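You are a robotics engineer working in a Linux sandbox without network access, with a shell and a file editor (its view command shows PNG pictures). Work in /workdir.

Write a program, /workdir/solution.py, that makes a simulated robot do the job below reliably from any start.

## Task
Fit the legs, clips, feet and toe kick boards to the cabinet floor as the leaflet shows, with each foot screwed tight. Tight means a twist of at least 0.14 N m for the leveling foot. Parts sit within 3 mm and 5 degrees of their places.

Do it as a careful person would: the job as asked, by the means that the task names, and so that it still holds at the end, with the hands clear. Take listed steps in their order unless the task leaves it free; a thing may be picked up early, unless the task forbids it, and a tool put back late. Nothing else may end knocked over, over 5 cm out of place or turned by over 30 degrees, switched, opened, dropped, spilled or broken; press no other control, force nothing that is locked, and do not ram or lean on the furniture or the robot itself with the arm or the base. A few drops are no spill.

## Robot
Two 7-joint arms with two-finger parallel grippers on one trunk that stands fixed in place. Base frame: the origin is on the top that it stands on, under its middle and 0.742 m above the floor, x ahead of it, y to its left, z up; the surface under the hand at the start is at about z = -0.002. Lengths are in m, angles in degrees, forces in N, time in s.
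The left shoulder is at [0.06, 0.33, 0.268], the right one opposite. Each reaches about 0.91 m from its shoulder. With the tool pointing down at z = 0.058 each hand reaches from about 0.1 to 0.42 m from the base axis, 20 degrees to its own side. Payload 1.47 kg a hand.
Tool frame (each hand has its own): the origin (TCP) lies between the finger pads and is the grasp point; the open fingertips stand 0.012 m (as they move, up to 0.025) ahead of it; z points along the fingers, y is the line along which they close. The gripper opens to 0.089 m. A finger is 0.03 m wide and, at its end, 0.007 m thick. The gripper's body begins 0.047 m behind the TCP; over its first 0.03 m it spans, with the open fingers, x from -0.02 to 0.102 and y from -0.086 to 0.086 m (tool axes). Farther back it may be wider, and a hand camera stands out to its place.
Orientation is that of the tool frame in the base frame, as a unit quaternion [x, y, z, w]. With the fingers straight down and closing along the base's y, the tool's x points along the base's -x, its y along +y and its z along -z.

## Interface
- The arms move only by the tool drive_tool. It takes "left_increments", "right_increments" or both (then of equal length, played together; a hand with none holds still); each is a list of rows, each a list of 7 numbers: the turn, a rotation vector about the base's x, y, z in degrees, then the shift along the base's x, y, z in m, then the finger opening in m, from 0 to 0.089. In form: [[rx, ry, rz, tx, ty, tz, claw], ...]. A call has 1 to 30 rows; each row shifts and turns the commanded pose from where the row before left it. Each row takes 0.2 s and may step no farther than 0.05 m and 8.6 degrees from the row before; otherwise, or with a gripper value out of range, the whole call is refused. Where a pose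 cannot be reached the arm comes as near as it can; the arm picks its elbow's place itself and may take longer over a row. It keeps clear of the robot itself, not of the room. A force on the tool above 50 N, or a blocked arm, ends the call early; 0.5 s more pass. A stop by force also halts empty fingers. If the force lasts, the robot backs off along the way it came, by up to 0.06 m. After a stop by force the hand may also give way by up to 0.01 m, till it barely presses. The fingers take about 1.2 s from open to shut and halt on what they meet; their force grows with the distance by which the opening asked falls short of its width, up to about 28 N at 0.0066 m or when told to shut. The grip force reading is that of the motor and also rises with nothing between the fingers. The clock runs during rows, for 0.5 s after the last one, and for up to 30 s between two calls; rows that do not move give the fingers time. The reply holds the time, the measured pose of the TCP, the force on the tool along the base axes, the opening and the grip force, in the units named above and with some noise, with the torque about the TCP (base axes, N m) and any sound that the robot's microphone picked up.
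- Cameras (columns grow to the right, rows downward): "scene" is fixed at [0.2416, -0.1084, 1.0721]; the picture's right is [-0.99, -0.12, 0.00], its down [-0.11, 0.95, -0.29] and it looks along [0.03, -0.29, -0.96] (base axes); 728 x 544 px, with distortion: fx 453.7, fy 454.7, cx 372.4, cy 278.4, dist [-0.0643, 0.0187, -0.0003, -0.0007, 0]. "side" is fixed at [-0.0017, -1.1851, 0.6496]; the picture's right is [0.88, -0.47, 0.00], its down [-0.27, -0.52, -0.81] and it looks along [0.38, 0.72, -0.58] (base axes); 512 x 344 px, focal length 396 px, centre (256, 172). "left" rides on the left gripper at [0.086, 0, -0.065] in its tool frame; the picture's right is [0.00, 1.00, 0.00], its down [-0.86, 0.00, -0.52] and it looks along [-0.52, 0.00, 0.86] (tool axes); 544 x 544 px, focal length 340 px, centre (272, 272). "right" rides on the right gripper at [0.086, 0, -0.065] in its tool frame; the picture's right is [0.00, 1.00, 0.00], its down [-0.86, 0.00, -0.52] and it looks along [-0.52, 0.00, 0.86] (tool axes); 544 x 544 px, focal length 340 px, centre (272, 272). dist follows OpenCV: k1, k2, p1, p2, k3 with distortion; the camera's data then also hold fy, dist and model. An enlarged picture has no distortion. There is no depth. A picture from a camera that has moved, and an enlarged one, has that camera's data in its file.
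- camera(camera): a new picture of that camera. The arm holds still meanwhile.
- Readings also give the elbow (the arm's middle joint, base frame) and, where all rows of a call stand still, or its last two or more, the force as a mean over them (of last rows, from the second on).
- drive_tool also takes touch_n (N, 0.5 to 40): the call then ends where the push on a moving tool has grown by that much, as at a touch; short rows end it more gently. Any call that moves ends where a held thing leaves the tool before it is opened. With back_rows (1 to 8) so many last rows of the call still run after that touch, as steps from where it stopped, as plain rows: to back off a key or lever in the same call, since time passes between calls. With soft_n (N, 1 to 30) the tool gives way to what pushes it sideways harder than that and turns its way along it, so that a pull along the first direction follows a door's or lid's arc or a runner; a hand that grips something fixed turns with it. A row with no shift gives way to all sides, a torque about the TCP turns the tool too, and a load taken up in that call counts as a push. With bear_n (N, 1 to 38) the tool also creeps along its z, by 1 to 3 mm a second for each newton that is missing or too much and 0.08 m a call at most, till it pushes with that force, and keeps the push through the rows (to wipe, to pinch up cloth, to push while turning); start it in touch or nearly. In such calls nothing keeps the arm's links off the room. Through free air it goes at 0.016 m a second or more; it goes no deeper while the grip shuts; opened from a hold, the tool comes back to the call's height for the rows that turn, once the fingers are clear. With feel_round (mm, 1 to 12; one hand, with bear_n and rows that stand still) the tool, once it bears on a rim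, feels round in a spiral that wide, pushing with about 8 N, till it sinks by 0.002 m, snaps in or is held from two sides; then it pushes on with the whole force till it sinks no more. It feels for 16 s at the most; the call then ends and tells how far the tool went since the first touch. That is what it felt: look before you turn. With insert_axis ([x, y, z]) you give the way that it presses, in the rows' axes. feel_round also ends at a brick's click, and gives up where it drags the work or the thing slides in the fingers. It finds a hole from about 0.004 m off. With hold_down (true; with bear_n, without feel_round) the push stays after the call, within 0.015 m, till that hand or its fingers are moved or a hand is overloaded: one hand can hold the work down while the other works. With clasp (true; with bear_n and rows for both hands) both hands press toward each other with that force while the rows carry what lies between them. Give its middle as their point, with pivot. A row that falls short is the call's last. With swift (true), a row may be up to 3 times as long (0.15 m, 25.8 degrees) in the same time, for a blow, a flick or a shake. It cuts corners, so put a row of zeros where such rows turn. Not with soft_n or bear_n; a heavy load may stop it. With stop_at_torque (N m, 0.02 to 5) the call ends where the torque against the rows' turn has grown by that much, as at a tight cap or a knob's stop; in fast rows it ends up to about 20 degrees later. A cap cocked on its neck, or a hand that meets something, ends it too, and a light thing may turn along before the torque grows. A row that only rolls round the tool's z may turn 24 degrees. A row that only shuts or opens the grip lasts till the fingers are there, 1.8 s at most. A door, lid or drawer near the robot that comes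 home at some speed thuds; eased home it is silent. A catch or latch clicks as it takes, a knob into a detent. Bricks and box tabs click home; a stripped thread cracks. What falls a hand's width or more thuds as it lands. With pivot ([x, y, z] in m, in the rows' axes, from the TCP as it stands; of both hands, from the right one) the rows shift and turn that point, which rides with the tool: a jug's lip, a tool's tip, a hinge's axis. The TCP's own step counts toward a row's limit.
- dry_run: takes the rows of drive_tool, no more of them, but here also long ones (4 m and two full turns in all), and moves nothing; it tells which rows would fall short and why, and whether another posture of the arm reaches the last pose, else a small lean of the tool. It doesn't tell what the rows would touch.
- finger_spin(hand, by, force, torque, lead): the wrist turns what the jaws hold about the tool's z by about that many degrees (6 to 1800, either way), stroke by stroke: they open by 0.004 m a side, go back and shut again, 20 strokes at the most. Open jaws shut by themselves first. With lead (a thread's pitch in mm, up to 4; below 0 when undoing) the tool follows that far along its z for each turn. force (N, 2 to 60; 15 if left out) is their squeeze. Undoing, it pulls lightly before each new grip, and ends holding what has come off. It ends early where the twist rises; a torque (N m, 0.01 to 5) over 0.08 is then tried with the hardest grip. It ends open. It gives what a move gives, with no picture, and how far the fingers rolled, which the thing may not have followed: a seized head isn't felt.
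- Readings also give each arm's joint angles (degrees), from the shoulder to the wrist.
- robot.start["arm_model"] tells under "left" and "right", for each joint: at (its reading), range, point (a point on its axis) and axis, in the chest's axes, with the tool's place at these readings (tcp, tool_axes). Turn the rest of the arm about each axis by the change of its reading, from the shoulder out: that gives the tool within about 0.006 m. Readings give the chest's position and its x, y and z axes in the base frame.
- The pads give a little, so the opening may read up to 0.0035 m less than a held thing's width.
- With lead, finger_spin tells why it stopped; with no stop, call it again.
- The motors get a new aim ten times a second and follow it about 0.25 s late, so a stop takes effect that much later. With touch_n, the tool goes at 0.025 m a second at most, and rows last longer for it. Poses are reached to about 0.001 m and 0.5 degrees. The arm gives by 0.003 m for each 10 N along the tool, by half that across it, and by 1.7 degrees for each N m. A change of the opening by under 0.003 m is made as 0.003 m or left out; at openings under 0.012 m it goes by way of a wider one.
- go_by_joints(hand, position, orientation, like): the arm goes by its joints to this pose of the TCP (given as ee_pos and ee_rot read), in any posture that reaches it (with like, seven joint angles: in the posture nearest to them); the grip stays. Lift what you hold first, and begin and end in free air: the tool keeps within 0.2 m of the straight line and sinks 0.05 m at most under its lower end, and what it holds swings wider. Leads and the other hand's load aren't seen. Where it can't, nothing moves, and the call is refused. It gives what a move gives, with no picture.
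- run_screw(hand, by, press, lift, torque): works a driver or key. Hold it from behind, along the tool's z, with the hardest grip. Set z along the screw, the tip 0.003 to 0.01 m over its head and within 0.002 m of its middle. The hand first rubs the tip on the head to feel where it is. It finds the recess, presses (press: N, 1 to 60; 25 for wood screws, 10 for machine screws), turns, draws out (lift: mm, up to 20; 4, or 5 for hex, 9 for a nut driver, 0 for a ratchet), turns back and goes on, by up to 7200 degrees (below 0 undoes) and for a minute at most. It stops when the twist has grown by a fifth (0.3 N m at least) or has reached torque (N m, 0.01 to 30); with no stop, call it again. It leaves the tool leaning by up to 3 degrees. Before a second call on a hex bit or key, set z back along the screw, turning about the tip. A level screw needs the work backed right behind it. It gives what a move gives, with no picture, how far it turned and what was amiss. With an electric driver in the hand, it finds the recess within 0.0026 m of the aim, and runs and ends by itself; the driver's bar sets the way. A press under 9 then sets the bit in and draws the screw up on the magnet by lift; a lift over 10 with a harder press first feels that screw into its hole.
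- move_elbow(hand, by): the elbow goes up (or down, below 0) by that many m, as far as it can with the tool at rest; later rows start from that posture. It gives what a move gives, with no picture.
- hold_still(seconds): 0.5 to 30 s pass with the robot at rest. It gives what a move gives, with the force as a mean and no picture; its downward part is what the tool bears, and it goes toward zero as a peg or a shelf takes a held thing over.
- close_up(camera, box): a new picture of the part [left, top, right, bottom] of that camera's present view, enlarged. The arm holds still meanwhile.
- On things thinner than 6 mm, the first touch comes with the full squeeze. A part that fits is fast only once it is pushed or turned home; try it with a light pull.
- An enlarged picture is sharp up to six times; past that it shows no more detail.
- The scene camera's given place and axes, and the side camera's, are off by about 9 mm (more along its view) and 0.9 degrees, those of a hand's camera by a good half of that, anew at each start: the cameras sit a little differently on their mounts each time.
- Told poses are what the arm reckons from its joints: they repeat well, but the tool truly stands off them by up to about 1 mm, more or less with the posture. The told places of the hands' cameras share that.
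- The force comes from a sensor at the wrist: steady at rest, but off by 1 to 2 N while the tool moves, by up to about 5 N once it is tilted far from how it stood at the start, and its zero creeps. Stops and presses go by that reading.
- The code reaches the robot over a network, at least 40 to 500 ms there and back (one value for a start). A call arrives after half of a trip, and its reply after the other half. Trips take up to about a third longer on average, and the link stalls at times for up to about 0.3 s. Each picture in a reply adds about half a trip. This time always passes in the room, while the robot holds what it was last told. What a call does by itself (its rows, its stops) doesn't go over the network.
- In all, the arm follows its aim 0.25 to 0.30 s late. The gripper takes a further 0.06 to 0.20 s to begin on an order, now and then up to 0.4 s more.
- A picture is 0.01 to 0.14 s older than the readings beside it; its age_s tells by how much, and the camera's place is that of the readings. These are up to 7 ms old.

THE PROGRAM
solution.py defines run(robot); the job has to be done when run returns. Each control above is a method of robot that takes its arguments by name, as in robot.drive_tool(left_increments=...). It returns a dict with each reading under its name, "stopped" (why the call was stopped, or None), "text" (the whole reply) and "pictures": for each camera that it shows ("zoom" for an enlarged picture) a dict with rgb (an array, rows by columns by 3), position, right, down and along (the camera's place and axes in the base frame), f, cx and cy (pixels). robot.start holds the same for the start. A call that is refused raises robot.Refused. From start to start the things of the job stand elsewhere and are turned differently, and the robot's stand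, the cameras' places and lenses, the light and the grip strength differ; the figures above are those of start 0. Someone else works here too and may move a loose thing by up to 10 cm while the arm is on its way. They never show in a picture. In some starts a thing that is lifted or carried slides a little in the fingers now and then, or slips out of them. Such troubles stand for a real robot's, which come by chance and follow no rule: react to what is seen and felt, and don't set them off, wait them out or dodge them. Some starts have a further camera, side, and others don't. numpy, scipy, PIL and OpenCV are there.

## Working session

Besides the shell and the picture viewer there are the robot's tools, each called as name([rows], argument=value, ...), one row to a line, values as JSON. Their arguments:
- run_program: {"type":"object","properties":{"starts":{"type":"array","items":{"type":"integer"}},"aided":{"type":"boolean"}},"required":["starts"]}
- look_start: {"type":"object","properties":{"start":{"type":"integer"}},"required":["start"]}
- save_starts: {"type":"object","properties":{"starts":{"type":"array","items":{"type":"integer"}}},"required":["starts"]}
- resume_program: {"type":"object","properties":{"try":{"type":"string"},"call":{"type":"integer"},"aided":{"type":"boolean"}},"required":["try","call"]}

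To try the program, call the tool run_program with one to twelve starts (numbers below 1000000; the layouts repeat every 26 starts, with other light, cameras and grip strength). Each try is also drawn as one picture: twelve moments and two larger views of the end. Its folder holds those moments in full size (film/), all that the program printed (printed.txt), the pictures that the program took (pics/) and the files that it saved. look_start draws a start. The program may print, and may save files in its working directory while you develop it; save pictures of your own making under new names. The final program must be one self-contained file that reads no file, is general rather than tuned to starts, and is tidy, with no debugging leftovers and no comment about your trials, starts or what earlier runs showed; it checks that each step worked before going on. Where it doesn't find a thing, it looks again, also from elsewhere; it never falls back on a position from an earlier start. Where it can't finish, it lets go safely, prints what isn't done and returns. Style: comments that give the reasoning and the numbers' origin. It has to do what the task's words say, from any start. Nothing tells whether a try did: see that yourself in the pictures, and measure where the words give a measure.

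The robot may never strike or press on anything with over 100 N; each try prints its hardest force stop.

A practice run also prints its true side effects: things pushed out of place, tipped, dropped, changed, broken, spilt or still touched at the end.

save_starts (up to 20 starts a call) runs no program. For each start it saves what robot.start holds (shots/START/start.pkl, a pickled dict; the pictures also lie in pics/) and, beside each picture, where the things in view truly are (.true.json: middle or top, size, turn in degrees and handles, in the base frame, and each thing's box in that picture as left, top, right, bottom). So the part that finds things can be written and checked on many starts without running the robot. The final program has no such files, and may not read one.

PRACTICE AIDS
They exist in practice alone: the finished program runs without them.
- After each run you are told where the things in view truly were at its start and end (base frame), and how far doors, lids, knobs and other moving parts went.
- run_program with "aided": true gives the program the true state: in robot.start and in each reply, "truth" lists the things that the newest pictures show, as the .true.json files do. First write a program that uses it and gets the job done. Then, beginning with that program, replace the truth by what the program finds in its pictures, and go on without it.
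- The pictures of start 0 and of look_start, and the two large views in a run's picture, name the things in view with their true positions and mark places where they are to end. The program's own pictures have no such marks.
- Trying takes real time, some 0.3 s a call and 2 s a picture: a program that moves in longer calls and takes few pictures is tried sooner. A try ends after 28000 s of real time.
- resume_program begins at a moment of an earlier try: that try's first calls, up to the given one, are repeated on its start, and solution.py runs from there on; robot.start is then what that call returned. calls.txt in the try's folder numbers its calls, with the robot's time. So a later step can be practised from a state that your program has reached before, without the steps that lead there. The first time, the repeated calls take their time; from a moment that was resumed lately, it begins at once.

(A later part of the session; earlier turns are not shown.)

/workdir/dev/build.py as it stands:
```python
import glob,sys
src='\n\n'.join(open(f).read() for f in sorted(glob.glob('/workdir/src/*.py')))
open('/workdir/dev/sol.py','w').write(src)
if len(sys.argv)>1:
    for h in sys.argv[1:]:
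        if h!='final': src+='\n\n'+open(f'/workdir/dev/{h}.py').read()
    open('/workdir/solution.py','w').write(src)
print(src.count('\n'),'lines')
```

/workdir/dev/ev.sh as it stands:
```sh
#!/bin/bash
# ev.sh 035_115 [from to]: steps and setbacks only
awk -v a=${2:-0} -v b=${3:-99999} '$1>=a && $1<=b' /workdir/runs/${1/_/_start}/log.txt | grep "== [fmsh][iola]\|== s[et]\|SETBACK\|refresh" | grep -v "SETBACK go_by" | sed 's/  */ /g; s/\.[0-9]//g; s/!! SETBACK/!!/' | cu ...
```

View /workdir/v/a.jpg

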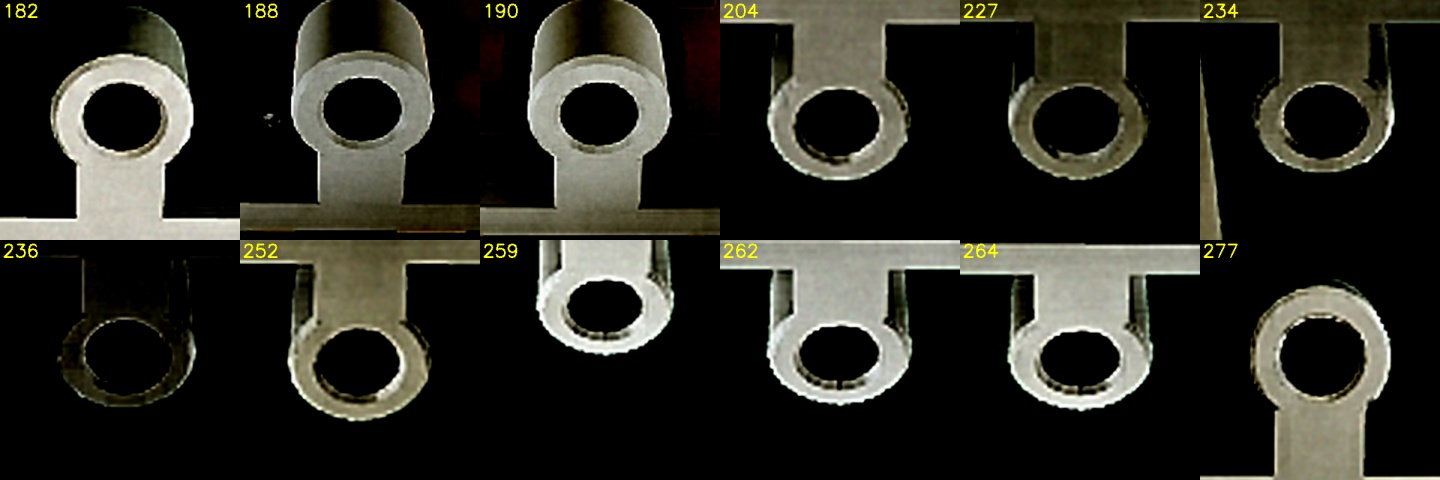

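```bash
cd /workdir && grep -n truth dev/h_log.py | head; python3 dev/build.py h_log
```

```text
3:_LOG=None; _ST=dict(t=0,n=0,truth={},views=[],F=None)
19:            if rep.get('truth') and rep.get('pictures'): _ST['truth']=rep['truth']
35:    c=[(1000*np.array(x['centre']),x) for x in _ST['truth'] if x['name'].split()[-1]==t.kind.name.split()[-1]]
48:    _ST['views'].append(dict(n=_ST['n'],arm=arm.name,pic={k:x for k,x in _ST['pic'].items() if k!='rgb'},png=cv2.imencode('.png',_ST['pic']['rgb'],[cv2.IMWRITE_PNG_COMPRESSION,1])[1],balls=np.float32(v.balls),tool=arm.tool,error=v.camera.error,table=S.table,truth=_ST['truth'],
2348 lines
```

run_program(starts=[260,261,262,263,264,265,266,267,268,229], aided=false)

```text
start 260: the program ran to its end; ended at 1444 s after 652 calls; force stops 0; side effects: none; picture: runs/044_start260/film.png
truly, at the start (base frame, m): cabinet floor middle [0.318, -0.237, 0.013], turned -90.0 degrees; cabinet leg middle [0.083, -0.101, 0.036], turned 29.0 degrees; toe kick clip middle [0.361, -0.725, 0.001], turned -104.0 degrees; cabinet leg middle [0.312, 0.03, 0.036], turned -90.0 degrees; toe kick clip middle [0.142, -0.427, 0.001], turned 143.0 degrees; cabinet leg middle [0.294, 0.117, 0.036], turned 16.0 degrees; toe kick clip middle [0.256, -0.691, 0.001], turned -30.0 degrees; cabinet leg middle [0.153, 0.009, 0.036], turned 37.0 degrees; toe kick clip middle [0.451, -0.685, 0.001], turned -35.0 degrees; toe kick board middle [0.325, -0.054, 0.044], turned -176.0 degrees; toe kick board middle [0.336, -0.43, 0.044], turned 3.0 degrees; leveling foot middle [0.195, -0.509, 0.015], turned -153.0 degrees; leveling foot middle [0.102, -0.563, 0.011], turned 11.0 degrees; leveling foot middle [0.231,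 -0.609, 0.011], turned -85.0 degrees; leveling foot middle [0.364, -0.62, 0.011], turned -25.0 degrees; leaflet middle [0.586, -0.032, 0.126], turned 91.0 degrees
truly, at the end (base frame, m): cabinet floor middle [0.32, -0.237, 0.013], turned -90.0 degrees; cabinet leg middle [0.371, -0.147, 0.057], turned 179.0 degrees; toe kick clip middle [0.258, -0.328, 0.04], turned -91.0 degrees; cabinet leg middle [0.268, -0.148, 0.057], turned 89.0 degrees; toe kick clip middle [0.257, -0.148, 0.04], turned -91.0 degrees; cabinet leg middle [0.268, -0.328, 0.057], turned 89.0 degrees; toe kick clip middle [0.383, -0.327, 0.04], turned 90.0 degrees; cabinet leg middle [0.373, -0.327, 0.057], turned 0.0 degrees; toe kick clip middle [0.382, -0.147, 0.04], turned 89.0 degrees; toe kick board middle [0.225, -0.237, 0.057], turned -90.0 degrees; toe kick board middle [0.414, -0.237, 0.057], turned 90.0 degrees; leveling foot middle [0.268, -0.148, 0.096], turned -90.0 degrees; leveling foot middle [0.373, -0.327, 0.096], turned -174.0 degrees; leveling foot middle [0.268, -0.328, 0.096], turned 166.0 degrees; leveling foot middle [0.371, -0.147, 0.096], turned 59.0 degrees
All parts are fitted.

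start 261: the program ran to its end; ended at 1777 s after 766 calls; force stops 0; side effects: none; picture: runs/044_start261/film.png
truly, at the start (base frame, m): cabinet floor middle [0.262, -0.21, 0.016], turned -3.0 degrees; cabinet leg middle [0.291, 0.104, 0.039], turned -173.0 degrees; toe kick clip middle [0.252, -0.585, 0.004], turned 4.0 degrees; cabinet leg middle [0.091, 0.11, 0.039], turned -59.0 degrees; toe kick clip middle [0.482, -0.57, 0.004], turned -75.0 degrees; cabinet leg middle [0.043, -0.112, 0.039], turned 177.0 degrees; toe kick clip middle [0.187, -0.552, 0.004], turned 11.0 degrees; cabinet leg middle [0.454, -0.153, 0.039], turned 105.0 degrees; toe kick clip middle [0.178, -0.667, 0.004], turned -50.0 degrees; toe kick board middle [0.26, -0.038, 0.047], turned -172.0 degrees; toe kick board middle [0.362, -0.394, 0.047], turned 14.0 degrees; leveling foot middle [0.494, -0.507, 0.011], turned -108.0 degrees; leveling foot middle [0.183, -0.402, 0.014], turned 165.0 degrees; leveling foot middle [0.344, -0.559, 0.014], turned 85.0 degrees; leveling foot middle [0.44, -0.644, 0.014], turned 77.0 degrees; leaflet middle [0.572, 0.037, 0.129], turned 96.0 degrees
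truly, at the end (base frame, m): cabinet floor middle [0.292, -0.193, 0.016], turned -4.0 degrees; cabinet leg middle [0.206, -0.136, 0.06], turned 175.0 degrees; toe kick clip middle [0.387, -0.136, 0.043], turned 175.0 degrees; cabinet leg middle [0.385, -0.147, 0.06], turned -95.0 degrees; toe kick clip middle [0.199, -0.25, 0.043], turned -4.0 degrees; cabinet leg middle [0.38, -0.251, 0.06], turned -93.0 degrees; toe kick clip middle [0.207, -0.125, 0.043], turned 174.0 degrees; cabinet leg middle [0.2, -0.24, 0.06], turned -93.0 degrees; toe kick clip middle [0.379, -0.261, 0.043], turned -4.0 degrees; toe kick board middle [0.298, -0.099, 0.06], turned 177.0 degrees; toe kick board middle [0.287, -0.287, 0.06], turned -3.0 degrees; leveling foot middle [0.206, -0.136, 0.099], turned -10.0 degrees; leveling foot middle [0.38, -0.251, 0.099], turned 138.0 degrees; leveling foot middle [0.2, -0.24, 0.099], turned 31.0 degrees; leveling foot middle [0.385, -0.147, 0.099], turned 66.0 degrees
All parts are fitted.

start 262: the program ran to its end; ended at 1531 s after 744 calls; force stops 1, the hardest at 50 N; side effects: none; picture: runs/044_start262/film.png
truly, at the start (base frame, m): cabinet floor middle [0.369, -0.144, 0.011], turned -88.0 degrees; cabinet leg middle [0.155, 0.224, 0.034], turned -50.0 degrees; toe kick clip middle [0.357, -0.544, -0.002], turned -15.0 degrees; cabinet leg middle [0.087, 0.058, 0.034], turned 39.0 degrees; toe kick clip middle [0.195, -0.341, -0.002], turned 5.0 degrees; cabinet leg middle [0.351, 0.222, 0.034], turned -164.0 degrees; toe kick clip middle [0.449, -0.585, -0.002], turned 111.0 degrees; cabinet leg middle [0.438, 0.213, 0.034], turned 113.0 degrees; toe kick clip middle [0.5, -0.494, -0.002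], turned 11.0 degrees; toe kick board middle [0.333, 0.09, 0.041], turned 170.0 degrees; toe kick board middle [0.371, -0.312, 0.041], turned 5.0 degrees; leveling foot middle [0.214, -0.55, 0.009], turned -36.0 degrees; leveling foot middle [0.187, -0.109, 0.009], turned -137.0 degrees; leveling foot middle [0.412, -0.367, 0.013], turned 5.0 degrees; leveling foot middle [0.494, -0.41, 0.014], turned -84.0 degrees; leaflet middle [0.584, 0.102, 0.124], turned 95.0 degrees
truly, at the end (base frame, m): cabinet floor middle [0.37, -0.145, 0.011], turned -88.0 degrees; cabinet leg middle [0.315, -0.057, 0.055], turned -87.0 degrees; toe kick clip middle [0.436, -0.232, 0.037], turned 92.0 degrees; cabinet leg middle [0.322, -0.237, 0.055], turned 92.0 degrees; toe kick clip middle [0.43, -0.053, 0.037], turned 92.0 degrees; cabinet leg middle [0.419, -0.053, 0.055], turned -88.0 degrees; toe kick clip middle [0.305, -0.058, 0.037], turned -87.0 degrees; cabinet leg middle [0.426, -0.233, 0.055], turned 2.0 degrees; toe kick clip middle [0.311, -0.238, 0.037], turned -88.0 degrees; toe kick board middle [0.276, -0.15, 0.054], turned -88.0 degrees; toe kick board middle [0.465, -0.14, 0.054], turned 92.0 degrees; leveling foot middle [0.419, -0.053, 0.094], turned 143.0 degrees; leveling foot middle [0.426, -0.233, 0.094], turned -6.0 degrees; leveling foot middle [0.315, -0.057, 0.094], turned -107.0 degrees; leveling foot middle [0.322, -0.237, 0.094], turned -178.0 degrees
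All parts are fitted.

start 263: the program ran to its end; ended at 1383 s after 695 calls; force stops 0; side effects: none; picture: runs/044_start263/film.png
truly, at the start (base frame, m): cabinet floor middle [0.359, -0.209, 0.019], turned -91.0 degrees; cabinet leg middle [0.18, -0.141, 0.042], turned -175.0 degrees; toe kick clip middle [0.192, -0.62, 0.007], turned 82.0 degrees; cabinet leg middle [0.093, -0.131, 0.042], turned -32.0 degrees; toe kick clip middle [0.171, -0.301, 0.007], turned 94.0 degrees; cabinet leg middle [0.314, 0.187, 0.042], turned 39.0 degrees; toe kick clip middle [0.301, -0.672, 0.007], turned 111.0 degrees; cabinet leg middle [0.086, 0.098, 0.042], turned 170.0 degrees; toe kick clip middle [0.275, -0.596, 0.007], turned -99.0 degrees; toe kick board middle [0.314, 0.017, 0.05], turned -165.0 degrees; toe kick board middle [0.359, -0.404, 0.05], turned -2.0 degrees; leveling foot middle [0.076, -0.458, 0.017], turned -165.0 degrees; leveling foot middle [0.47, -0.598, 0.017], turned -12.0 degrees; leveling foot middle [0.189, -0.479, 0.017], turned 92.0 degrees; leveling foot middle [0.473, -0.496, 0.022], turned -83.0 degrees; leaflet middle [0.589, 0.001, 0.132], turned 93.0 degrees
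truly, at the end (base frame, m): cabinet floor middle [0.36, -0.208, 0.019], turned -91.0 degrees; cabinet leg middle [0.307, -0.298, 0.063], turned -92.0 degrees; toe kick clip middle [0.296, -0.297, 0.046], turned -92.0 degrees; cabinet leg middle [0.309, -0.118, 0.063], turned -2.0 degrees; toe kick clip middle [0.424, -0.12, 0.046], turned -91.0 degrees; cabinet leg middle [0.411, -0.299, 0.063], turned 89.0 degrees; toe kick clip middle [0.299, -0.117, 0.046], turned -92.0 degrees; cabinet leg middle [0.414, -0.119, 0.063], turned 179.0 degrees; toe kick clip middle [0.422, -0.299, 0.046], turned 89.0 degrees; toe kick board middle [0.266, -0.208, 0.063], turned -91.0 degrees; toe kick board middle [0.455, -0.21, 0.063], turned 89.0 degrees; leveling foot middle [0.411, -0.299, 0.102], turned -60.0 degrees; leveling foot middle [0.309, -0.118, 0.102], turned 162.0 degrees; leveling foot middle [0.307, -0.298, 0.102], turned 102.0 degrees; leveling foot middle [0.414, -0.119, 0.102], turned 93.0 degrees
All parts are fitted.

start 264: the program ran to its end; ended at 1223 s after 642 calls; force stops 0; side effects: none; picture: runs/044_start264/film.png
truly, at the start (base frame, m): cabinet floor middle [0.311, -0.362, 0.012], turned -93.0 degrees; cabinet leg middle [0.397, -0.117, 0.035], turned 71.0 degrees; toe kick clip middle [0.148, -0.754, 0.0], turned 5.0 degrees; cabinet leg middle [0.265, -0.087, 0.035], turned -167.0 degrees; toe kick clip middle [0.318, -0.787, 0.0], turned 88.0 degrees; cabinet leg middle [0.384, -0.054, 0.035], turned -4.0 degrees; toe kick clip middle [0.232, -0.784, 0.0], turned -58.0 degrees; cabinet leg middle [0.438, -0.204, 0.035], turned 159.0 degrees; toe kick clip middle [0.389, -0.849, 0.0], turned -3.0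 degrees; toe kick board middle [0.164, -0.058, 0.038], turned 72.0 degrees; toe kick board middle [0.312, -0.547, 0.043], turned -15.0 degrees; leveling foot middle [0.036, -0.434, 0.01], turned 124.0 degrees; leveling foot middle [0.081, -0.603, 0.01], turned 93.0 degrees; leveling foot middle [0.323, -0.69, 0.007], turned 29.0 degrees; leveling foot middle [0.068, -0.747, 0.01], turned -57.0 degrees; board stand middle [0.327, -0.172, 0.001], turned -3.0 degrees
truly, at the end (base frame, m): cabinet floor middle [0.323, -0.363, 0.012], turned -93.0 degrees; cabinet leg middle [0.38, -0.276, 0.056], turned 86.0 degrees; toe kick clip middle [0.256, -0.449, 0.039], turned -95.0 degrees; cabinet leg middle [0.276, -0.27, 0.056], turned -95.0 degrees; toe kick clip middle [0.39, -0.276, 0.039], turned 86.0 degrees; cabinet leg middle [0.266, -0.45, 0.056], turned -5.0 degrees; toe kick clip middle [0.381, -0.456, 0.039], turned 87.0 degrees; cabinet leg middle [0.37, -0.455, 0.056], turned 177.0 degrees; toe kick clip middle [0.266, -0.269, 0.039], turned -94.0 degrees; toe kick board middle [0.417, -0.367, 0.056], turned 87.0 degrees; toe kick board middle [0.229, -0.358, 0.056], turned -93.0 degrees; leveling foot middle [0.38, -0.276, 0.095], turned 56.0 degrees; leveling foot middle [0.266, -0.45, 0.095], turned 85.0 degrees; leveling foot middle [0.276, -0.27, 0.095], turned -43.0 degrees; leveling foot middle [0.37, -0.455, 0.095], turned -63.0 degrees
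All parts are fitted.

start 265: the program ran to its end; ended at 1246 s after 565 calls; force stops 0; side effects: none; picture: runs/044_start265/film.png
truly, at the start (base frame, m): cabinet floor middle [0.348, -0.359, 0.01], turned -85.0 degrees; cabinet leg middle [0.415, -0.079, 0.033], turned -79.0 degrees; toe kick clip middle [0.194, -0.788, -0.003], turned -110.0 degrees; cabinet leg middle [0.216, 0.037, 0.033], turned 48.0 degrees; toe kick clip middle [0.086, -0.717, -0.003], turned -174.0 degrees; cabinet leg middle [0.139, -0.219, 0.033], turned 20.0 degrees; toe kick clip middle [0.13, -0.498, -0.003], turned -178.0 degrees; cabinet leg middle [0.359, -0.042, 0.033], turned 42.0 degrees; toe kick clip middle [0.448, -0.788, -0.003], turned 26.0 degrees; toe kick board middle [0.194, -0.066, 0.035], turned 1.0 degrees; toe kick board middle [0.34, -0.55, 0.04], turned 11.0 degrees; leveling foot middle [0.277, -0.742, 0.008], turned 106.0 degrees; leveling foot middle [0.343, -0.737, 0.008], turned -84.0 degrees; leveling foot middle [0.397, -0.66, 0.013], turned -89.0 degrees; leveling foot middle [0.469, -0.658, 0.013], turned -89.0 degrees; leaflet middle [0.584, -0.136, 0.123], turned 92.0 degrees
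truly, at the end (base frame, m): cabinet floor middle [0.35, -0.359, 0.01], turned -85.0 degrees; cabinet leg middle [0.291, -0.274, 0.054], turned 4.0 degrees; toe kick clip middle [0.297, -0.454, 0.036], turned -85.0 degrees; cabinet leg middle [0.41, -0.444, 0.054], turned 95.0 degrees; toe kick clip middle [0.404, -0.264, 0.037], turned 94.0 degrees; cabinet leg middle [0.307, -0.453, 0.054], turned -175.0 degrees; toe kick clip middle [0.421, -0.443, 0.037], turned 95.0 degrees; cabinet leg middle [0.394, -0.264, 0.054], turned 95.0 degrees; toe kick clip middle [0.28, -0.275, 0.037], turned -85.0 degrees; toe kick board middle [0.257, -0.367, 0.053], turned -85.0 degrees; toe kick board middle [0.444, -0.35, 0.053], turned 96.0 degrees; leveling foot middle [0.307, -0.453, 0.093], turned 93.0 degrees; leveling foot middle [0.394, -0.264, 0.093], turned -39.0 degrees; leveling foot middle [0.41, -0.444, 0.093], turned 108.0 degrees; leveling foot middle [0.291, -0.274, 0.093], turned -74.0 degrees
All parts are fitted.

start 266: the program ran to its end; ended at 1410 s after 719 calls; force stops 0; side effects: none; picture: runs/044_start266/film.png
truly, at the start (base frame, m): cabinet floor middle [0.373, -0.313, 0.011], turned -85.0 degrees; cabinet leg middle [0.145, -0.06, 0.034], turned -62.0 degrees; toe kick clip middle [0.221, -0.796, -0.002], turned -30.0 degrees; cabinet leg middle [0.279, 0.089, 0.034], turned -28.0 degrees; toe kick clip middle [0.316, -0.742, -0.002], turned 140.0 degrees; cabinet leg middle [0.087, -0.238, 0.034], turned -145.0 degrees; toe kick clip middle [0.133, -0.522, -0.002], turned -101.0 degrees; cabinet leg middle [0.096, -0.132, 0.034], turned 118.0 degrees; toe kick clip middle [0.435, -0.787, -0.002], turned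 68.0 degrees; toe kick board middle [0.339, -0.15, 0.041], turned -173.0 degrees; toe kick board middle [0.38, -0.555, 0.041], turned -3.0 degrees; leveling foot middle [0.147, -0.447, 0.009], turned -112.0 degrees; leveling foot middle [0.456, -0.709, 0.009], turned 97.0 degrees; leveling foot middle [0.16, -0.717, 0.009], turned 25.0 degrees; leveling foot middle [0.491, -0.627, 0.014], turned -85.0 degrees; leaflet middle [0.588, -0.116, 0.124], turned 95.0 degrees
truly, at the end (base frame, m): cabinet floor middle [0.374, -0.313, 0.011], turned -85.0 degrees; cabinet leg middle [0.434, -0.398, 0.055], turned 4.0 degrees; toe kick clip middle [0.319, -0.408, 0.038], turned -85.0 degrees; cabinet leg middle [0.33, -0.407, 0.055], turned 5.0 degrees; toe kick clip middle [0.428, -0.218, 0.037], turned 94.0 degrees; cabinet leg middle [0.314, -0.228, 0.055], turned -86.0 degrees; toe kick clip middle [0.444, -0.397, 0.037], turned 94.0 degrees; cabinet leg middle [0.418, -0.219, 0.055], turned -176.0 degrees; toe kick clip middle [0.304, -0.229, 0.037], turned -86.0 degrees; toe kick board middle [0.468, -0.305, 0.054], turned 95.0 degrees; toe kick board middle [0.279, -0.321, 0.054], turned -85.0 degrees; leveling foot middle [0.434, -0.398, 0.094], turned -15.0 degrees; leveling foot middle [0.33, -0.407, 0.094], turned -123.0 degrees; leveling foot middle [0.314, -0.228, 0.094], turned 18.0 degrees; leveling foot middle [0.418, -0.219, 0.094], turned -39.0 degrees
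All parts are fitted.

start 267: the program ran to its end; ended at 1518 s after 638 calls; force stops 0; side effects: none; picture: runs/044_start267/film.png
truly, at the start (base frame, m): cabinet floor middle [0.335, -0.095, 0.019], turned -86.0 degrees; cabinet leg middle [0.16, -0.141, 0.042], turned -57.0 degrees; toe kick clip middle [0.341, -0.548, 0.006], turned -170.0 degrees; cabinet leg middle [0.336, 0.173, 0.042], turned 120.0 degrees; toe kick clip middle [0.214, -0.534, 0.006], turned -49.0 degrees; cabinet leg middle [0.339, 0.247, 0.042], turned 132.0 degrees; toe kick clip middle [0.408, -0.53, 0.006], turned 101.0 degrees; cabinet leg middle [0.151, 0.139, 0.042], turned -25.0 degrees; toe kick clip middle [0.481, -0.458, 0.006], turned -2.0 degrees; toe kick board middle [0.314, 0.1, 0.049], turned -176.0 degrees; toe kick board middle [0.301, -0.28, 0.049], turned 12.0 degrees; leveling foot middle [0.095, -0.52, 0.017], turned -91.0 degrees; leveling foot middle [0.416, -0.456, 0.017], turned 4.0 degrees; leveling foot middle [0.167, -0.412, 0.014], turned -34.0 degrees; leveling foot middle [0.421, -0.391, 0.022], turned -84.0 degrees; leaflet middle [0.612, -0.34, 0.132], turned -85.0 degrees
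truly, at the end (base frame, m): cabinet floor middle [0.336, -0.094, 0.019], turned -86.0 degrees; cabinet leg middle [0.291, -0.188, 0.063], turned 4.0 degrees; toe kick clip middle [0.392, 0.0, 0.045], turned 93.0 degrees; cabinet leg middle [0.278, -0.008, 0.063], turned 93.0 degrees; toe kick clip middle [0.268, -0.009, 0.045], turned -87.0 degrees; cabinet leg middle [0.395, -0.18, 0.063], turned -176.0 degrees; toe kick clip middle [0.281, -0.188, 0.045], turned -87.0 degrees; cabinet leg middle [0.382, 0.0, 0.063], turned -87.0 degrees; toe kick clip middle [0.406, -0.179, 0.045], turned 94.0 degrees; toe kick board middle [0.431, -0.087, 0.062], turned 94.0 degrees; toe kick board middle [0.243, -0.101, 0.062], turned -86.0 degrees; leveling foot middle [0.291, -0.188, 0.102], turned 45.0 degrees; leveling foot middle [0.382, 0.0, 0.102], turned 92.0 degrees; leveling foot middle [0.278, -0.008, 0.102], turned 71.0 degrees; leveling foot middle [0.395, -0.18, 0.102], turned 96.0 degrees; short brown tile middle [0.14, 0.533, 0.004], turned -86.0 degrees
All parts are fitted.

start 268: the program ran to its end; ended at 1470 s after 703 calls; force stops 0; side effects: none; picture: runs/044_start268/film.png
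truly, at the start (base frame, m): cabinet floor middle [0.336, -0.209, 0.013], turned -77.0 degrees; cabinet leg middle [0.102, -0.195, 0.036], turned -139.0 degrees; toe kick clip middle [0.117, -0.588, 0.001], turned 6.0 degrees; cabinet leg middle [0.085, -0.007, 0.036], turned -82.0 degrees; toe kick clip middle [0.357, -0.6, 0.001], turned 0.0 degrees; cabinet leg middle [0.325, 0.111, 0.036], turned 130.0 degrees; toe kick clip middle [0.213, -0.682, 0.001], turned -40.0 degrees; cabinet leg middle [0.148, 0.103, 0.036], turned -162.0 degrees; toe kick clip middle [0.434, -0.631, 0.001], turned -139.0 degrees; toe kick board middle [0.295, -0.03, 0.044], turned -178.0 degrees; toe kick board middle [0.357, -0.417, 0.044], turned 14.0 degrees; leveling foot middle [0.127, -0.426, 0.011], turned -169.0 degrees; leveling foot middle [0.168, -0.284, 0.011], turned -91.0 degrees; leveling foot middle [0.29, -0.594, 0.011], turned -161.0 degrees; leveling foot middle [0.479, -0.481, 0.016], turned -84.0 degrees; leaflet middle [0.566, 0.032, 0.126], turned 96.0 degrees
truly, at the end (base frame, m): cabinet floor middle [0.335, -0.209, 0.013], turned -78.0 degrees; cabinet leg middle [0.265, -0.132, 0.057], turned -168.0 degrees; toe kick clip middle [0.416, -0.283, 0.04], turned 103.0 degrees; cabinet leg middle [0.367, -0.11, 0.057], turned 12.0 degrees; toe kick clip middle [0.294, -0.31, 0.04], turned -78.0 degrees; cabinet leg middle [0.406, -0.285, 0.057], turned -167.0 degrees; toe kick clip middle [0.377, -0.107, 0.04], turned 102.0 degrees; cabinet leg middle [0.304, -0.308, 0.057], turned -78.0 degrees; toe kick clip middle [0.254, -0.134, 0.04], turned -78.0 degrees; toe kick board middle [0.426, -0.189, 0.057], turned 103.0 degrees; toe kick board middle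 [0.244, -0.229, 0.057], turned -77.0 degrees; leveling foot middle [0.304, -0.308, 0.097], turned -101.0 degrees; leveling foot middle [0.406, -0.285, 0.097], turned 81.0 degrees; leveling foot middle [0.367, -0.11, 0.097], turned -155.0 degrees; leveling foot middle [0.265, -0.132, 0.097], turned -169.0 degrees
All parts are fitted.

start 229: the program ran to its end; ended at 1576 s after 822 calls; force stops 0; side effects: none; picture: runs/044_start229/film.png
truly, at the start (base frame, m): cabinet floor middle [0.277, -0.322, 0.01], turned -7.0 degrees; cabinet leg middle [0.042, -0.224, 0.033], turned 176.0 degrees; toe kick clip middle [0.097, -0.796, -0.002], turned -23.0 degrees; cabinet leg middle [0.277, -0.089, 0.033], turned -31.0 degrees; toe kick clip middle [0.189, -0.776, -0.002], turned -14.0 degrees; cabinet leg middle [0.097, -0.082, 0.033], turned -97.0 degrees; toe kick clip middle [0.305, -0.798, -0.002], turned 27.0 degrees; cabinet leg middle [0.346, -0.072, 0.033], turned 34.0 degrees; toe kick clip middle [0.386, -0.758, -0.002], turned -4.0 degrees; toe kick board middle [0.236, 0.059, 0.036], turned 32.0 degrees; toe kick board middle [0.296, -0.527, 0.041], turned -6.0 degrees; leveling foot middle [0.046, -0.497, 0.008], turned -153.0 degrees; leveling foot middle [0.212, -0.617, 0.006], turned -119.0 degrees; leveling foot middle [0.099, -0.577, 0.008], turned -53.0 degrees; leveling foot middle [0.385, -0.622, 0.006], turned -7.0 degrees; leaflet middle [0.564, -0.169, 0.123], turned 88.0 degrees
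truly, at the end (base frame, m): cabinet floor middle [0.316, -0.331, 0.01], turned -7.0 degrees; cabinet leg middle [0.4, -0.393, 0.054], turned -7.0 degrees; toe kick clip middle [0.413, -0.279, 0.037], turned 173.0 degrees; cabinet leg middle [0.221, -0.372, 0.054], turned -7.0 degrees; toe kick clip middle [0.398, -0.403, 0.038], turned -7.0 degrees; cabinet leg middle [0.233, -0.269, 0.054], turned -8.0 degrees; toe kick clip middle [0.234, -0.258, 0.037], turned 172.0 degrees; cabinet leg middle [0.412, -0.289, 0.054], turned -98.0 degrees; toe kick clip middle [0.22, -0.382, 0.037], turned -7.0 degrees; toe kick board middle [0.327, -0.237, 0.054], turned 173.0 degrees; toe kick board middle [0.305, -0.424, 0.054], turned -7.0 degrees; leveling foot middle [0.221, -0.372, 0.093], turned 46.0 degrees; leveling foot middle [0.412, -0.289, 0.093], turned -10.0 degrees; leveling foot middle [0.4, -0.393, 0.093], turned 117.0 degrees; leveling foot middle [0.233, -0.269, 0.093], turned 152.0 degrees; foot holder middle [0.293, -0.659, 0.004], turned -92.0 degrees
All parts are fitted.
```

```bash
cd /workdir; for s in 260 261 262 263 264 265 266 267 268 229; do echo "-- $s"; dev/ev.sh 044_$s | grep -A1 '!!' | grep -v '^--'; done; grep -n -i "force\|STOP" runs/044_start262/log.txt | grep -vi "touch\|torque" | head -5 | cut -c1-250
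```

```text
-- 260
140 !! a leg slipped out of the fingers
153 refresh 4 views; gone board[324 -47 -0|-176 t0] new board[325 -46 -0|-176 t12] leg[425 2 9|-115 t90]
267 !! a clip slipped out of the fingers
281 refresh 4 views; gone new clip[447 -676 -5|-124 t0]
-- 261
109 !! a leg slipped out of the fingers
122 refresh 4 views; gone new leg[269 103 12|-16 t90]
174 !! a leg slipped out of the fingers
187 refresh 4 views; gone leg[269 103 12|-16 t90] new leg[258 107 12|-168 t90] leg[344 104 12|68 t90]
217 !! a cabinet floor is not where it was
217 == set_down right [160 89 -2|0 t0]
266 !! a leg slipped out of the fingers
279 refresh 4 views; gone new leg[343 105 12|1 t90]
409 !! a clip slipped out of the fingers
423 refresh 4 views; gone new clip[212 -611 -2|-0 t0]
-- 262
161 !! the right arm has no clear way
175 refresh 4 views; gone new
302 !! the right arm has no clear way
303 == set_down right [149 15 -8|0 t0]
355 !! stopped in row 7 (right hand): the force on the tool passed its limit at 50 N (the readings are from after the stop); the commanded p
356 == set_down right [152 8 -8|45 t0]
-- 263
104 !! a clip slipped out of the fingers
118 refresh 4 views; gone new clip[157 -302 0|3 t0]
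127 !! the fingers shut to 0 mm on a clip
142 refresh 4 views; gone new
151 !! the fingers shut to 0 mm on a clip
166 refresh 4 views; gone new
178 !! a clip slipped out of the fingers
191 refresh 4 views; gone new clip[401 -207 17|-120 t0]
-- 264
113 !! a leg slid in the fingers
114 == set_down right [110 -522 -7|0 t0]
166 !! a leg slid in the fingers
167 == set_down right [110 -522 -7|0 t0]
-- 265
-- 266
172 !! a leg slipped out of the fingers
185 refresh 4 views; gone new leg[204 -45 6|81 t90]
213 !! a leg is not where it was
226 refresh 4 views; gone leg[137 -42 6|111 t90] new leg[54 -101 6|-150 t90]
419 !! a foot slipped out of the fingers
432 refresh 4 views; gone new foot[159 -716 -8|11 t0]
671 !! a board slipped out of the fingers
684 refresh 4 views; gone new board[380 -561 -3|-3 t0]
-- 267
188 !! a clip is not where it was
201 refresh 4 views; gone clip[222 -526 -0|-139 t0] new clip[147 -546 -0|-135 t0]
-- 268
147 !! a leg slipped out of the fingers
160 refresh 4 views; gone new leg[85 -247 9|34 t90]
565 !! a foot is not where it was
577 refresh 4 views; gone new
652 !! a board slipped out of the fingers
666 refresh 4 views; gone new board[361 -423 -1|13 t0]
-- 229
249 !! a clip is not where it was
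262 refresh 4 views; gone clip[387 -746 -8|-94 t0] new clip[303 -722 -8|-84 t0]
625 !! a foot slipped out of the fingers
639 refresh 4 views; gone new foot[236 -765 26|-168 t0]
664 !! a foot is not where it was
678 refresh 4 views; gone foot[227 -783 13|45 t90] new foot[240 -792 13|-140 t90]
43:  93  146.8    r d18(0.0 0.0 0.0 -36.0) to3 [368.8 -144.1 33.1|121.7 t0.3] F -0.3 -0.5 0.6 T0.00 w0.0 STOP stopped in row 15 (right hand): the force on the tool change
90: 117  231.7    l d8(0.0 0.2 0.2 -22.0) to25.9 [418.9 -52.7 86.5|-177.9 t0.4] F -0.2 0.4 0.5 T-0.01 w29.9 STOP stopped in row 8 (left hand): the force on the tool changed 
177: 195  375.2    l d7(-0.2 -0.4 0.0 -20.1) to25.7 [314.7 -58.3 86.2|92.2 t35.0] F -0.6 -0.6 0.3 T-0.08 w29.9 STOP stopped in row 7 (left hand): the force on the tool changed 
202: 218  426.0    r d7(0.2 0.8 -0.5 -19.8) to26.5 [320.1 -239.4 89.2|91.9 t2.2] F 0.8 0.1 0.3 T-0.03 w29.9 STOP stopped in row 6 (right hand): the force on the tool changed
224: 237  461.7    r d16(0.0 0.8 -0.1 -15.2) to2 [419.6 -239.0 122.9|1.4 t8.2] F 0.4 -0.2 -0.1 T-0.01 w40.0 STOP stopped in row 12 (right hand): the force on the tool change
```

```bash
cd /workdir && cat dev/lg.sh; dev/lg.sh 044_262 140 178 | cut -c1-170; echo ...; dev/lg.sh 044_262 288 304 | cut -c1-170;  echo ...; dev/lg.sh 044_262 330 360 | cut -c1-170
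```

```text
#!/bin/bash
# lg.sh 029_11 from to
awk -v a=$2 -v b=$3 '$1>=a && $1<=b' /workdir/runs/${1/_/_start}/log.txt | sed 's/  */ /g; s/STOP stopped in row \([0-9]*\) ([a-z]* hand): /S\1 /; s/the force on the tool change.*//; s/-0\.0 /0 /g; s/\b0\.0 /0 /g' | cut -d' ' -f2,4- | cut -c1-${W:-140}
140 l d2(0 0 0 8.0) [425.7 -233.7 85.7|92.1 t20.8] F -0.3 0.4 7.7 T-0.04 w29.9 
141 l d1(0 0 0 0.0) [425.6 -233.6 85.6|92.1 t20.8] F 0.5 0.6 0.2 T-0.02 w46.4 
142 l d6(0 0 0 144.0) [424.9 -231.2 221.8|92.1 t20.1] F 0.5 0.7 0 T-0.03 w46.4 
143 confirm cabinet floor True m0.76 step 1.2 -0.9 0 0 0 0 
143 confirm leg True m0.47 step 0.1 0 0.8 0 0 0 
143 == fit_part right leg[154.3 224.5 -8.8|40.5 t0.0] g2 [-90.0 52.3 21.0|0 t0.0]
144 r d1(0 0 0 0.0) [27.2 -701.3 361.4|-95.1 t0.3] F 0.2 -0.3 -0.1 T-0.01 w46.4 
145 l go [654.5 154.7 506.4|79.9 t31.8] F -0.1 0.3 0.4 T-0.03 w46.4 
146 l go [457.4 519.9 737.5|89.8 t46.5] F -0.6 -0.8 1.0 T0.02 w46.4 
147 l go [28.6 701.7 362.1|95.1 t0.1] F 0.1 0.3 0.2 T-0.01 w46.4 
149 r go [429.7 -559.5 447.6|-86.1 t20.0] F 0.4 -0.3 -0.6 T0.00 w46.4 
150 r go [471.2 -85.0 552.7|-68.9 t39.4] F 0.2 -0.5 -0.4 T0.01 w46.4 
151 REFUSED go_by_joints it found no way there; nothing moved from 9.5 -22.3 13.0 101.2 16.4 62.7 94.3 to 77.2 11.1 -2.2 111.1 22.7 48.4 110
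151 !! SETBACK go_by_joints was refused: it found no way there; nothing moved
152 r go [280.1 104.9 330.9|-39.9 t18.4] F 0 -0.5 -0.2 T-0.03 w46.4 
153 REFUSED go_by_joints it found no way there; nothing moved from 52.0 -5.9 3.8 110.0 18.0 68.3 91.1 to 77.2 11.1 -2.2 111.1 22.7 48.4 110.
153 !! SETBACK go_by_joints was refused: it found no way there; nothing moved
154 r go [253.2 212.4 279.7|-50.3 t23.0] F -0.1 -0.1 -0.4 T-0.03 w46.4 
155 REFUSED go_by_joints it found no way there; nothing moved from 64.8 8.7 -0.7 103.1 22.5 56.4 104.6 to 77.2 11.1 -2.2 111.1 22.7 48.4 110
155 !! SETBACK go_by_joints was refused: it found no way there; nothing moved
156 r go [251.8 201.6 236.4|-53.8 t20.1] F -0.2 -0.5 -0.1 T-0.04 w46.4 
157 REFUSED go_by_joints it found no way there; nothing moved from 65.2 9.9 -0.5 107.6 21.0 53.0 107.4 to 77.2 11.1 -2.2 111.1 22.7 48.4 110
157 !! SETBACK go_by_joints was refused: it found no way there; nothing moved
158 r go [217.4 220.6 300.8|-40.7 t23.4] F 0.1 -0.8 -0.3 T-0.02 w46.4 
159 REFUSED go_by_joints it found no way there; nothing moved from 67.8 3.5 2.4 108.0 16.0 49.5 104.9 to 77.2 11.1 -2.2 111.1 22.7 48.4 110.
159 !! SETBACK go_by_joints was refused: it found no way there; nothing moved
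160 r go [204.8 202.8 199.8|-57.0 t21.1] F 0.1 -0.8 -0.2 T-0.04 w46.4 
161 REFUSED go_by_joints it found no way there; nothing moved from 65.5 12.7 2.7 109.0 24.2 54.3 110.3 to 77.2 11.1 -2.2 111.1 22.7 48.4 110
161 !! SETBACK go_by_joints was refused: it found no way there; nothing moved
161 !! SETBACK the right arm has no clear way
162 r go [204.9 58.3 289.6|-90.0 t20.2] F 0 -0.5 -0.2 T-0.02 w46.4 
165 r go [278.3 77.9 289.9|-59.9 t20.2] F 0.2 -0.3 -0.3 T-0.02 w46.4 
168 r go [350.3 203.9 288.9|0.3 t20.0] F -0.1 -0.2 -0.2 T-0.01 w46.4 
171 r go [265.1 123.4 360.2|105.0 t3.4] F 0.1 -0.2 -0.3 T0.00 w46.4 
172 r go [188.2 8.1 326.0|-138.9 t25.2] F 0.1 -0.2 -0.4 T-0.01 w46.4 
173 r go [133.0 76.3 289.1|-120.3 t20.1] F 0.1 -0.5 -0.2 T-0.02 w46.4 
175 confirm cabinet floor True m0.74 step 0.1 -2.4 0 0 0 0 
175 confirm board True m0.66 step 0.2 -1.8 0 0 0 -0.1 
175 confirm leg True m0.74 step 0.4 -1.3 0 0 0 -0.4 
175 confirm leg True m0.62 step 0 -1.3 0 0 0 -1.0 
175 refresh 4 views; gone new
175 == fit_part left leg[154.7 223.2 -8.8|40.0 t0.0] g3 [90.0 52.3 21.0|0 t0.0]
176 r go [453.8 -388.5 323.3|71.1 t10.2] F 0 -0.2 -0.5 T0.00 w46.4 
177 r go [27.4 -702.3 361.4|-95.2 t0.2] F 0.1 -0.3 0 T-0.01 w46.4 
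...
288 r go [196.9 -374.8 162.6|94.5 t25.0] F 0.2 -0.6 -0.4 T-0.01 w31.3 
290 confirm clip True m0.66 step 0.7 -0.1 0 0 0 -0.2 
291 r d24(-0.3 0.1 -0.3 -119.5) to5 [196.9 -375.3 42.5|94.0 t25.1] F -0.2 -0.4 -0.3 T-0.03 w31.3 
292 confirm clip True m0.65 step -0.3 -0.3 0 0 0 0.1 
293 r d6(0.3 0.2 -0.7 -20.2) to5 [197.4 -376.0 22.1|94.6 t25.1] F -0.4 -0.2 -0.3 T-0.05 w31.3 
294 r d1(0 0 0 0.0) [197.2 -376.0 22.1|94.6 t25.1] F -0.4 -0.2 -0.3 T-0.04 w15.7 
295 r d8(0 0 0 140.0) [196.8 -376.2 162.6|94.3 t24.8] F -0.3 -0.5 -0.5 T-0.05 w15.7 
296 r go [220.1 -197.9 186.7|30.6 t40.0] F 0.2 -0.7 -0.2 T-0.06 w15.7 
297 REFUSED go_by_joints it found no way there; nothing moved from 49.4 -24.9 -31.0 148.0 11.3 86.1 -2.7 to 142.4 3.8 -60.2 127.5 9.2 87.3 1
297 !! SETBACK go_by_joints was refused: it found no way there; nothing moved
298 REFUSED go_by_joints it found no way there; nothing moved from 49.4 -24.9 -31.0 148.0 11.3 86.1 -2.7 to 130.5 9.4 -59.4 120.9 9.8 81.7 1
298 !! SETBACK go_by_joints was refused: it found no way there; nothing moved
299 REFUSED go_by_joints it found no way there; nothing moved from 49.4 -24.9 -31.0 148.0 11.3 86.1 -2.7 to 115.2 6.3 -45.1 121.2 6.6 81.5 1
299 !! SETBACK go_by_joints was refused: it found no way there; nothing moved
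300 REFUSED go_by_joints it found no way there; nothing moved from 49.4 -24.9 -31.0 148.0 11.3 86.1 -2.7 to 119.1 13.5 -49.3 113.8 8.4 84.0 
300 !! SETBACK go_by_joints was refused: it found no way there; nothing moved
301 REFUSED go_by_joints it found no way there; nothing moved from 49.4 -24.9 -31.0 148.0 11.3 86.1 -2.7 to 126.2 11.9 -60.0 115.5 5.2 84.2 
301 !! SETBACK go_by_joints was refused: it found no way there; nothing moved
302 REFUSED go_by_joints it found no way there; nothing moved from 49.4 -24.9 -31.0 148.0 11.3 86.1 -2.7 to 119.2 15.9 -57.5 113.0 14.2 81.6
302 !! SETBACK go_by_joints was refused: it found no way there; nothing moved
302 !! SETBACK the right arm has no clear way
303 r d3(0 0 0 27.4) [219.9 -198.2 212.9|30.7 t39.9] F 0 -0.4 -0.5 T-0.04 w15.7 
303 == set_down right [149.7 15.4 -8.8|0 t0.0]
304 r go [194.0 15.7 170.4|-179.8 t25.0] F 0.1 -0.6 -0.1 T-0.02 w15.7 
...
330 r d8(0 0 0 140.0) [148.6 17.5 157.9|-2.5 t0.3] F 0 -0.2 -0.5 T-0.01 w40.0 
331 r go [152.7 8.2 165.4|45.1 t0.1] F 0.1 -0.2 -0.6 T0.00 w40.0 
333 hold m0.80 slid 1.2 step -0.1 -0.3 -1.0 -0.3 
333 == set_down right [152.7 8.1 -8.8|45.0 t0.0]
334 r go [153.5 7.9 164.3|45.0 t0.1] F -0.1 -0.4 -0.3 T0.00 w40.0 
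336 r d29(0 -0.7 0 -140.2) to4 [152.6 7.5 24.9|45.0 t0.4] F 0.3 -0.1 -0.3 T0.00 w40.0 
337 r d16(0 0.2 0.4 -23.6) to2.5 [153.3 8.2 17.6|45.0 t0.4] F 0.2 -0.1 0.2 T0.00 w40.0 S8 
338 r d1(0 0 0 0.0) [153.2 8.2 17.5|45.0 t0.4] F 0.1 -0.1 -0.1 T0.01 w56.0 
339 r d6(0 -0.4 -0.3 146.8) [152.4 7.1 164.7|45.0 t0.5] F 0 -0.3 -0.4 T-0.01 w56.0 
339 == fit_part right clip[152.7 8.1 -8.8|45.0 t0.0] g1 [90.0 -52.3 39.0|-90.0 t0.0]
340 r go [152.7 7.8 157.7|-135.0 t0.1] F 0 -0.5 -0.2 T0.00 w56.0 
342 confirm clip True m0.71 step 0.9 0.7 0 0 0 0.2 
343 r d25(0.2 0.9 0.8 -120.6) to5 [152.7 8.3 37.5|-134.6 t0.0] F -0.1 -0.5 -0.3 T0.00 w56.0 
344 confirm clip True m0.52 step 0.9 0.9 0 0 0 0 
345 r d5(-0.2 1.8 1.3 -20.2) to5 [154.5 9.6 17.3|-135.1 t0.1] F 0.2 -0.3 0 T0.01 w56.0 
346 r d1(0 0 0 0.0) [154.6 9.2 17.3|-135.1 t0.1] F -0.1 -0.4 0.1 T0.00 w40.0 
347 r d8(0 0 0 140.0) [154.6 9.3 157.2|-135.1 t0.0] F 0.2 -0.2 0.3 T-0.01 w40.0 
348 r go [421.0 -55.7 199.4|-178.1 t0.1] F 0.3 0 -0.4 T0.00 w40.0 
350 hold m0.72 slid 0.2 step -0.2 -0.1 0 0 
350 confirm cabinet floor True m0.81 step -0.5 0 0 0 0 -0.1 
351 r d10(-0.1 -0.9 -0.4 -48.2) to5 [417.9 -54.4 151.2|-178.1 t0.1] F 0 -0.3 -0.3 T0.00 w40.0 
352 hold m0.72 slid 0.3 step -0.2 0.1 0 0 
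352 confirm cabinet floor True m0.81 step 0.6 -0.1 0 0 0 0 
352 == set_in right [419.3 -54.5 30.2|1.8 t0.0]
353 r d5(-0.2 6.2 -5.1 -19.2) to5 [425.3 -59.3 132.8|-177.9 t8.0] F 0.2 -0.2 -0.2 T0.00 w40.0 
354 r d16(-0.1 -1.2 -0.2 -15.8) to2 [424.0 -58.9 123.0|-178.0 t8.0] F 0.1 -0.2 0.2 T-0.01 w40.0 S12 
355 r d9(0.1 -6.9 6.0 -1.2) [420.6 -56.1 124.5|-177.9 t7.1] F 0.2 -0.7 -0.3 T-0.01 w40.3 S7 the force on the tool passed 
355 !! SETBACK stopped in row 7 (right hand): the force on the tool passed its limit at 50 N (the readings are from after the stop); the com
356 r d4(0 0 0 46.0) [419.9 -56.6 171.5|-177.9 t7.1] F 0.1 -0.2 -0.5 T-0.01 w40.3 
356 == set_down right [152.7 8.1 -8.8|45.0 t0.0]
357 r go [151.5 7.8 165.5|-135.0 t0.3] F 0.1 0.4 0.1 T0.00 w40.3 
359 r d29(0.1 0.1 -0.3 -140.0) to4 [152.6 7.7 26.5|-135.1 t0.1] F -0.1 -0.3 -0.5 T0.00 w40.3 
360 r d17(0.1 -0.2 0.1 -24.2) to2.5 [152.8 8.0 17.6|-135.1 t0.1] F 0.2 -0.2 -0.1 T0.00 w40.3 S8 
```

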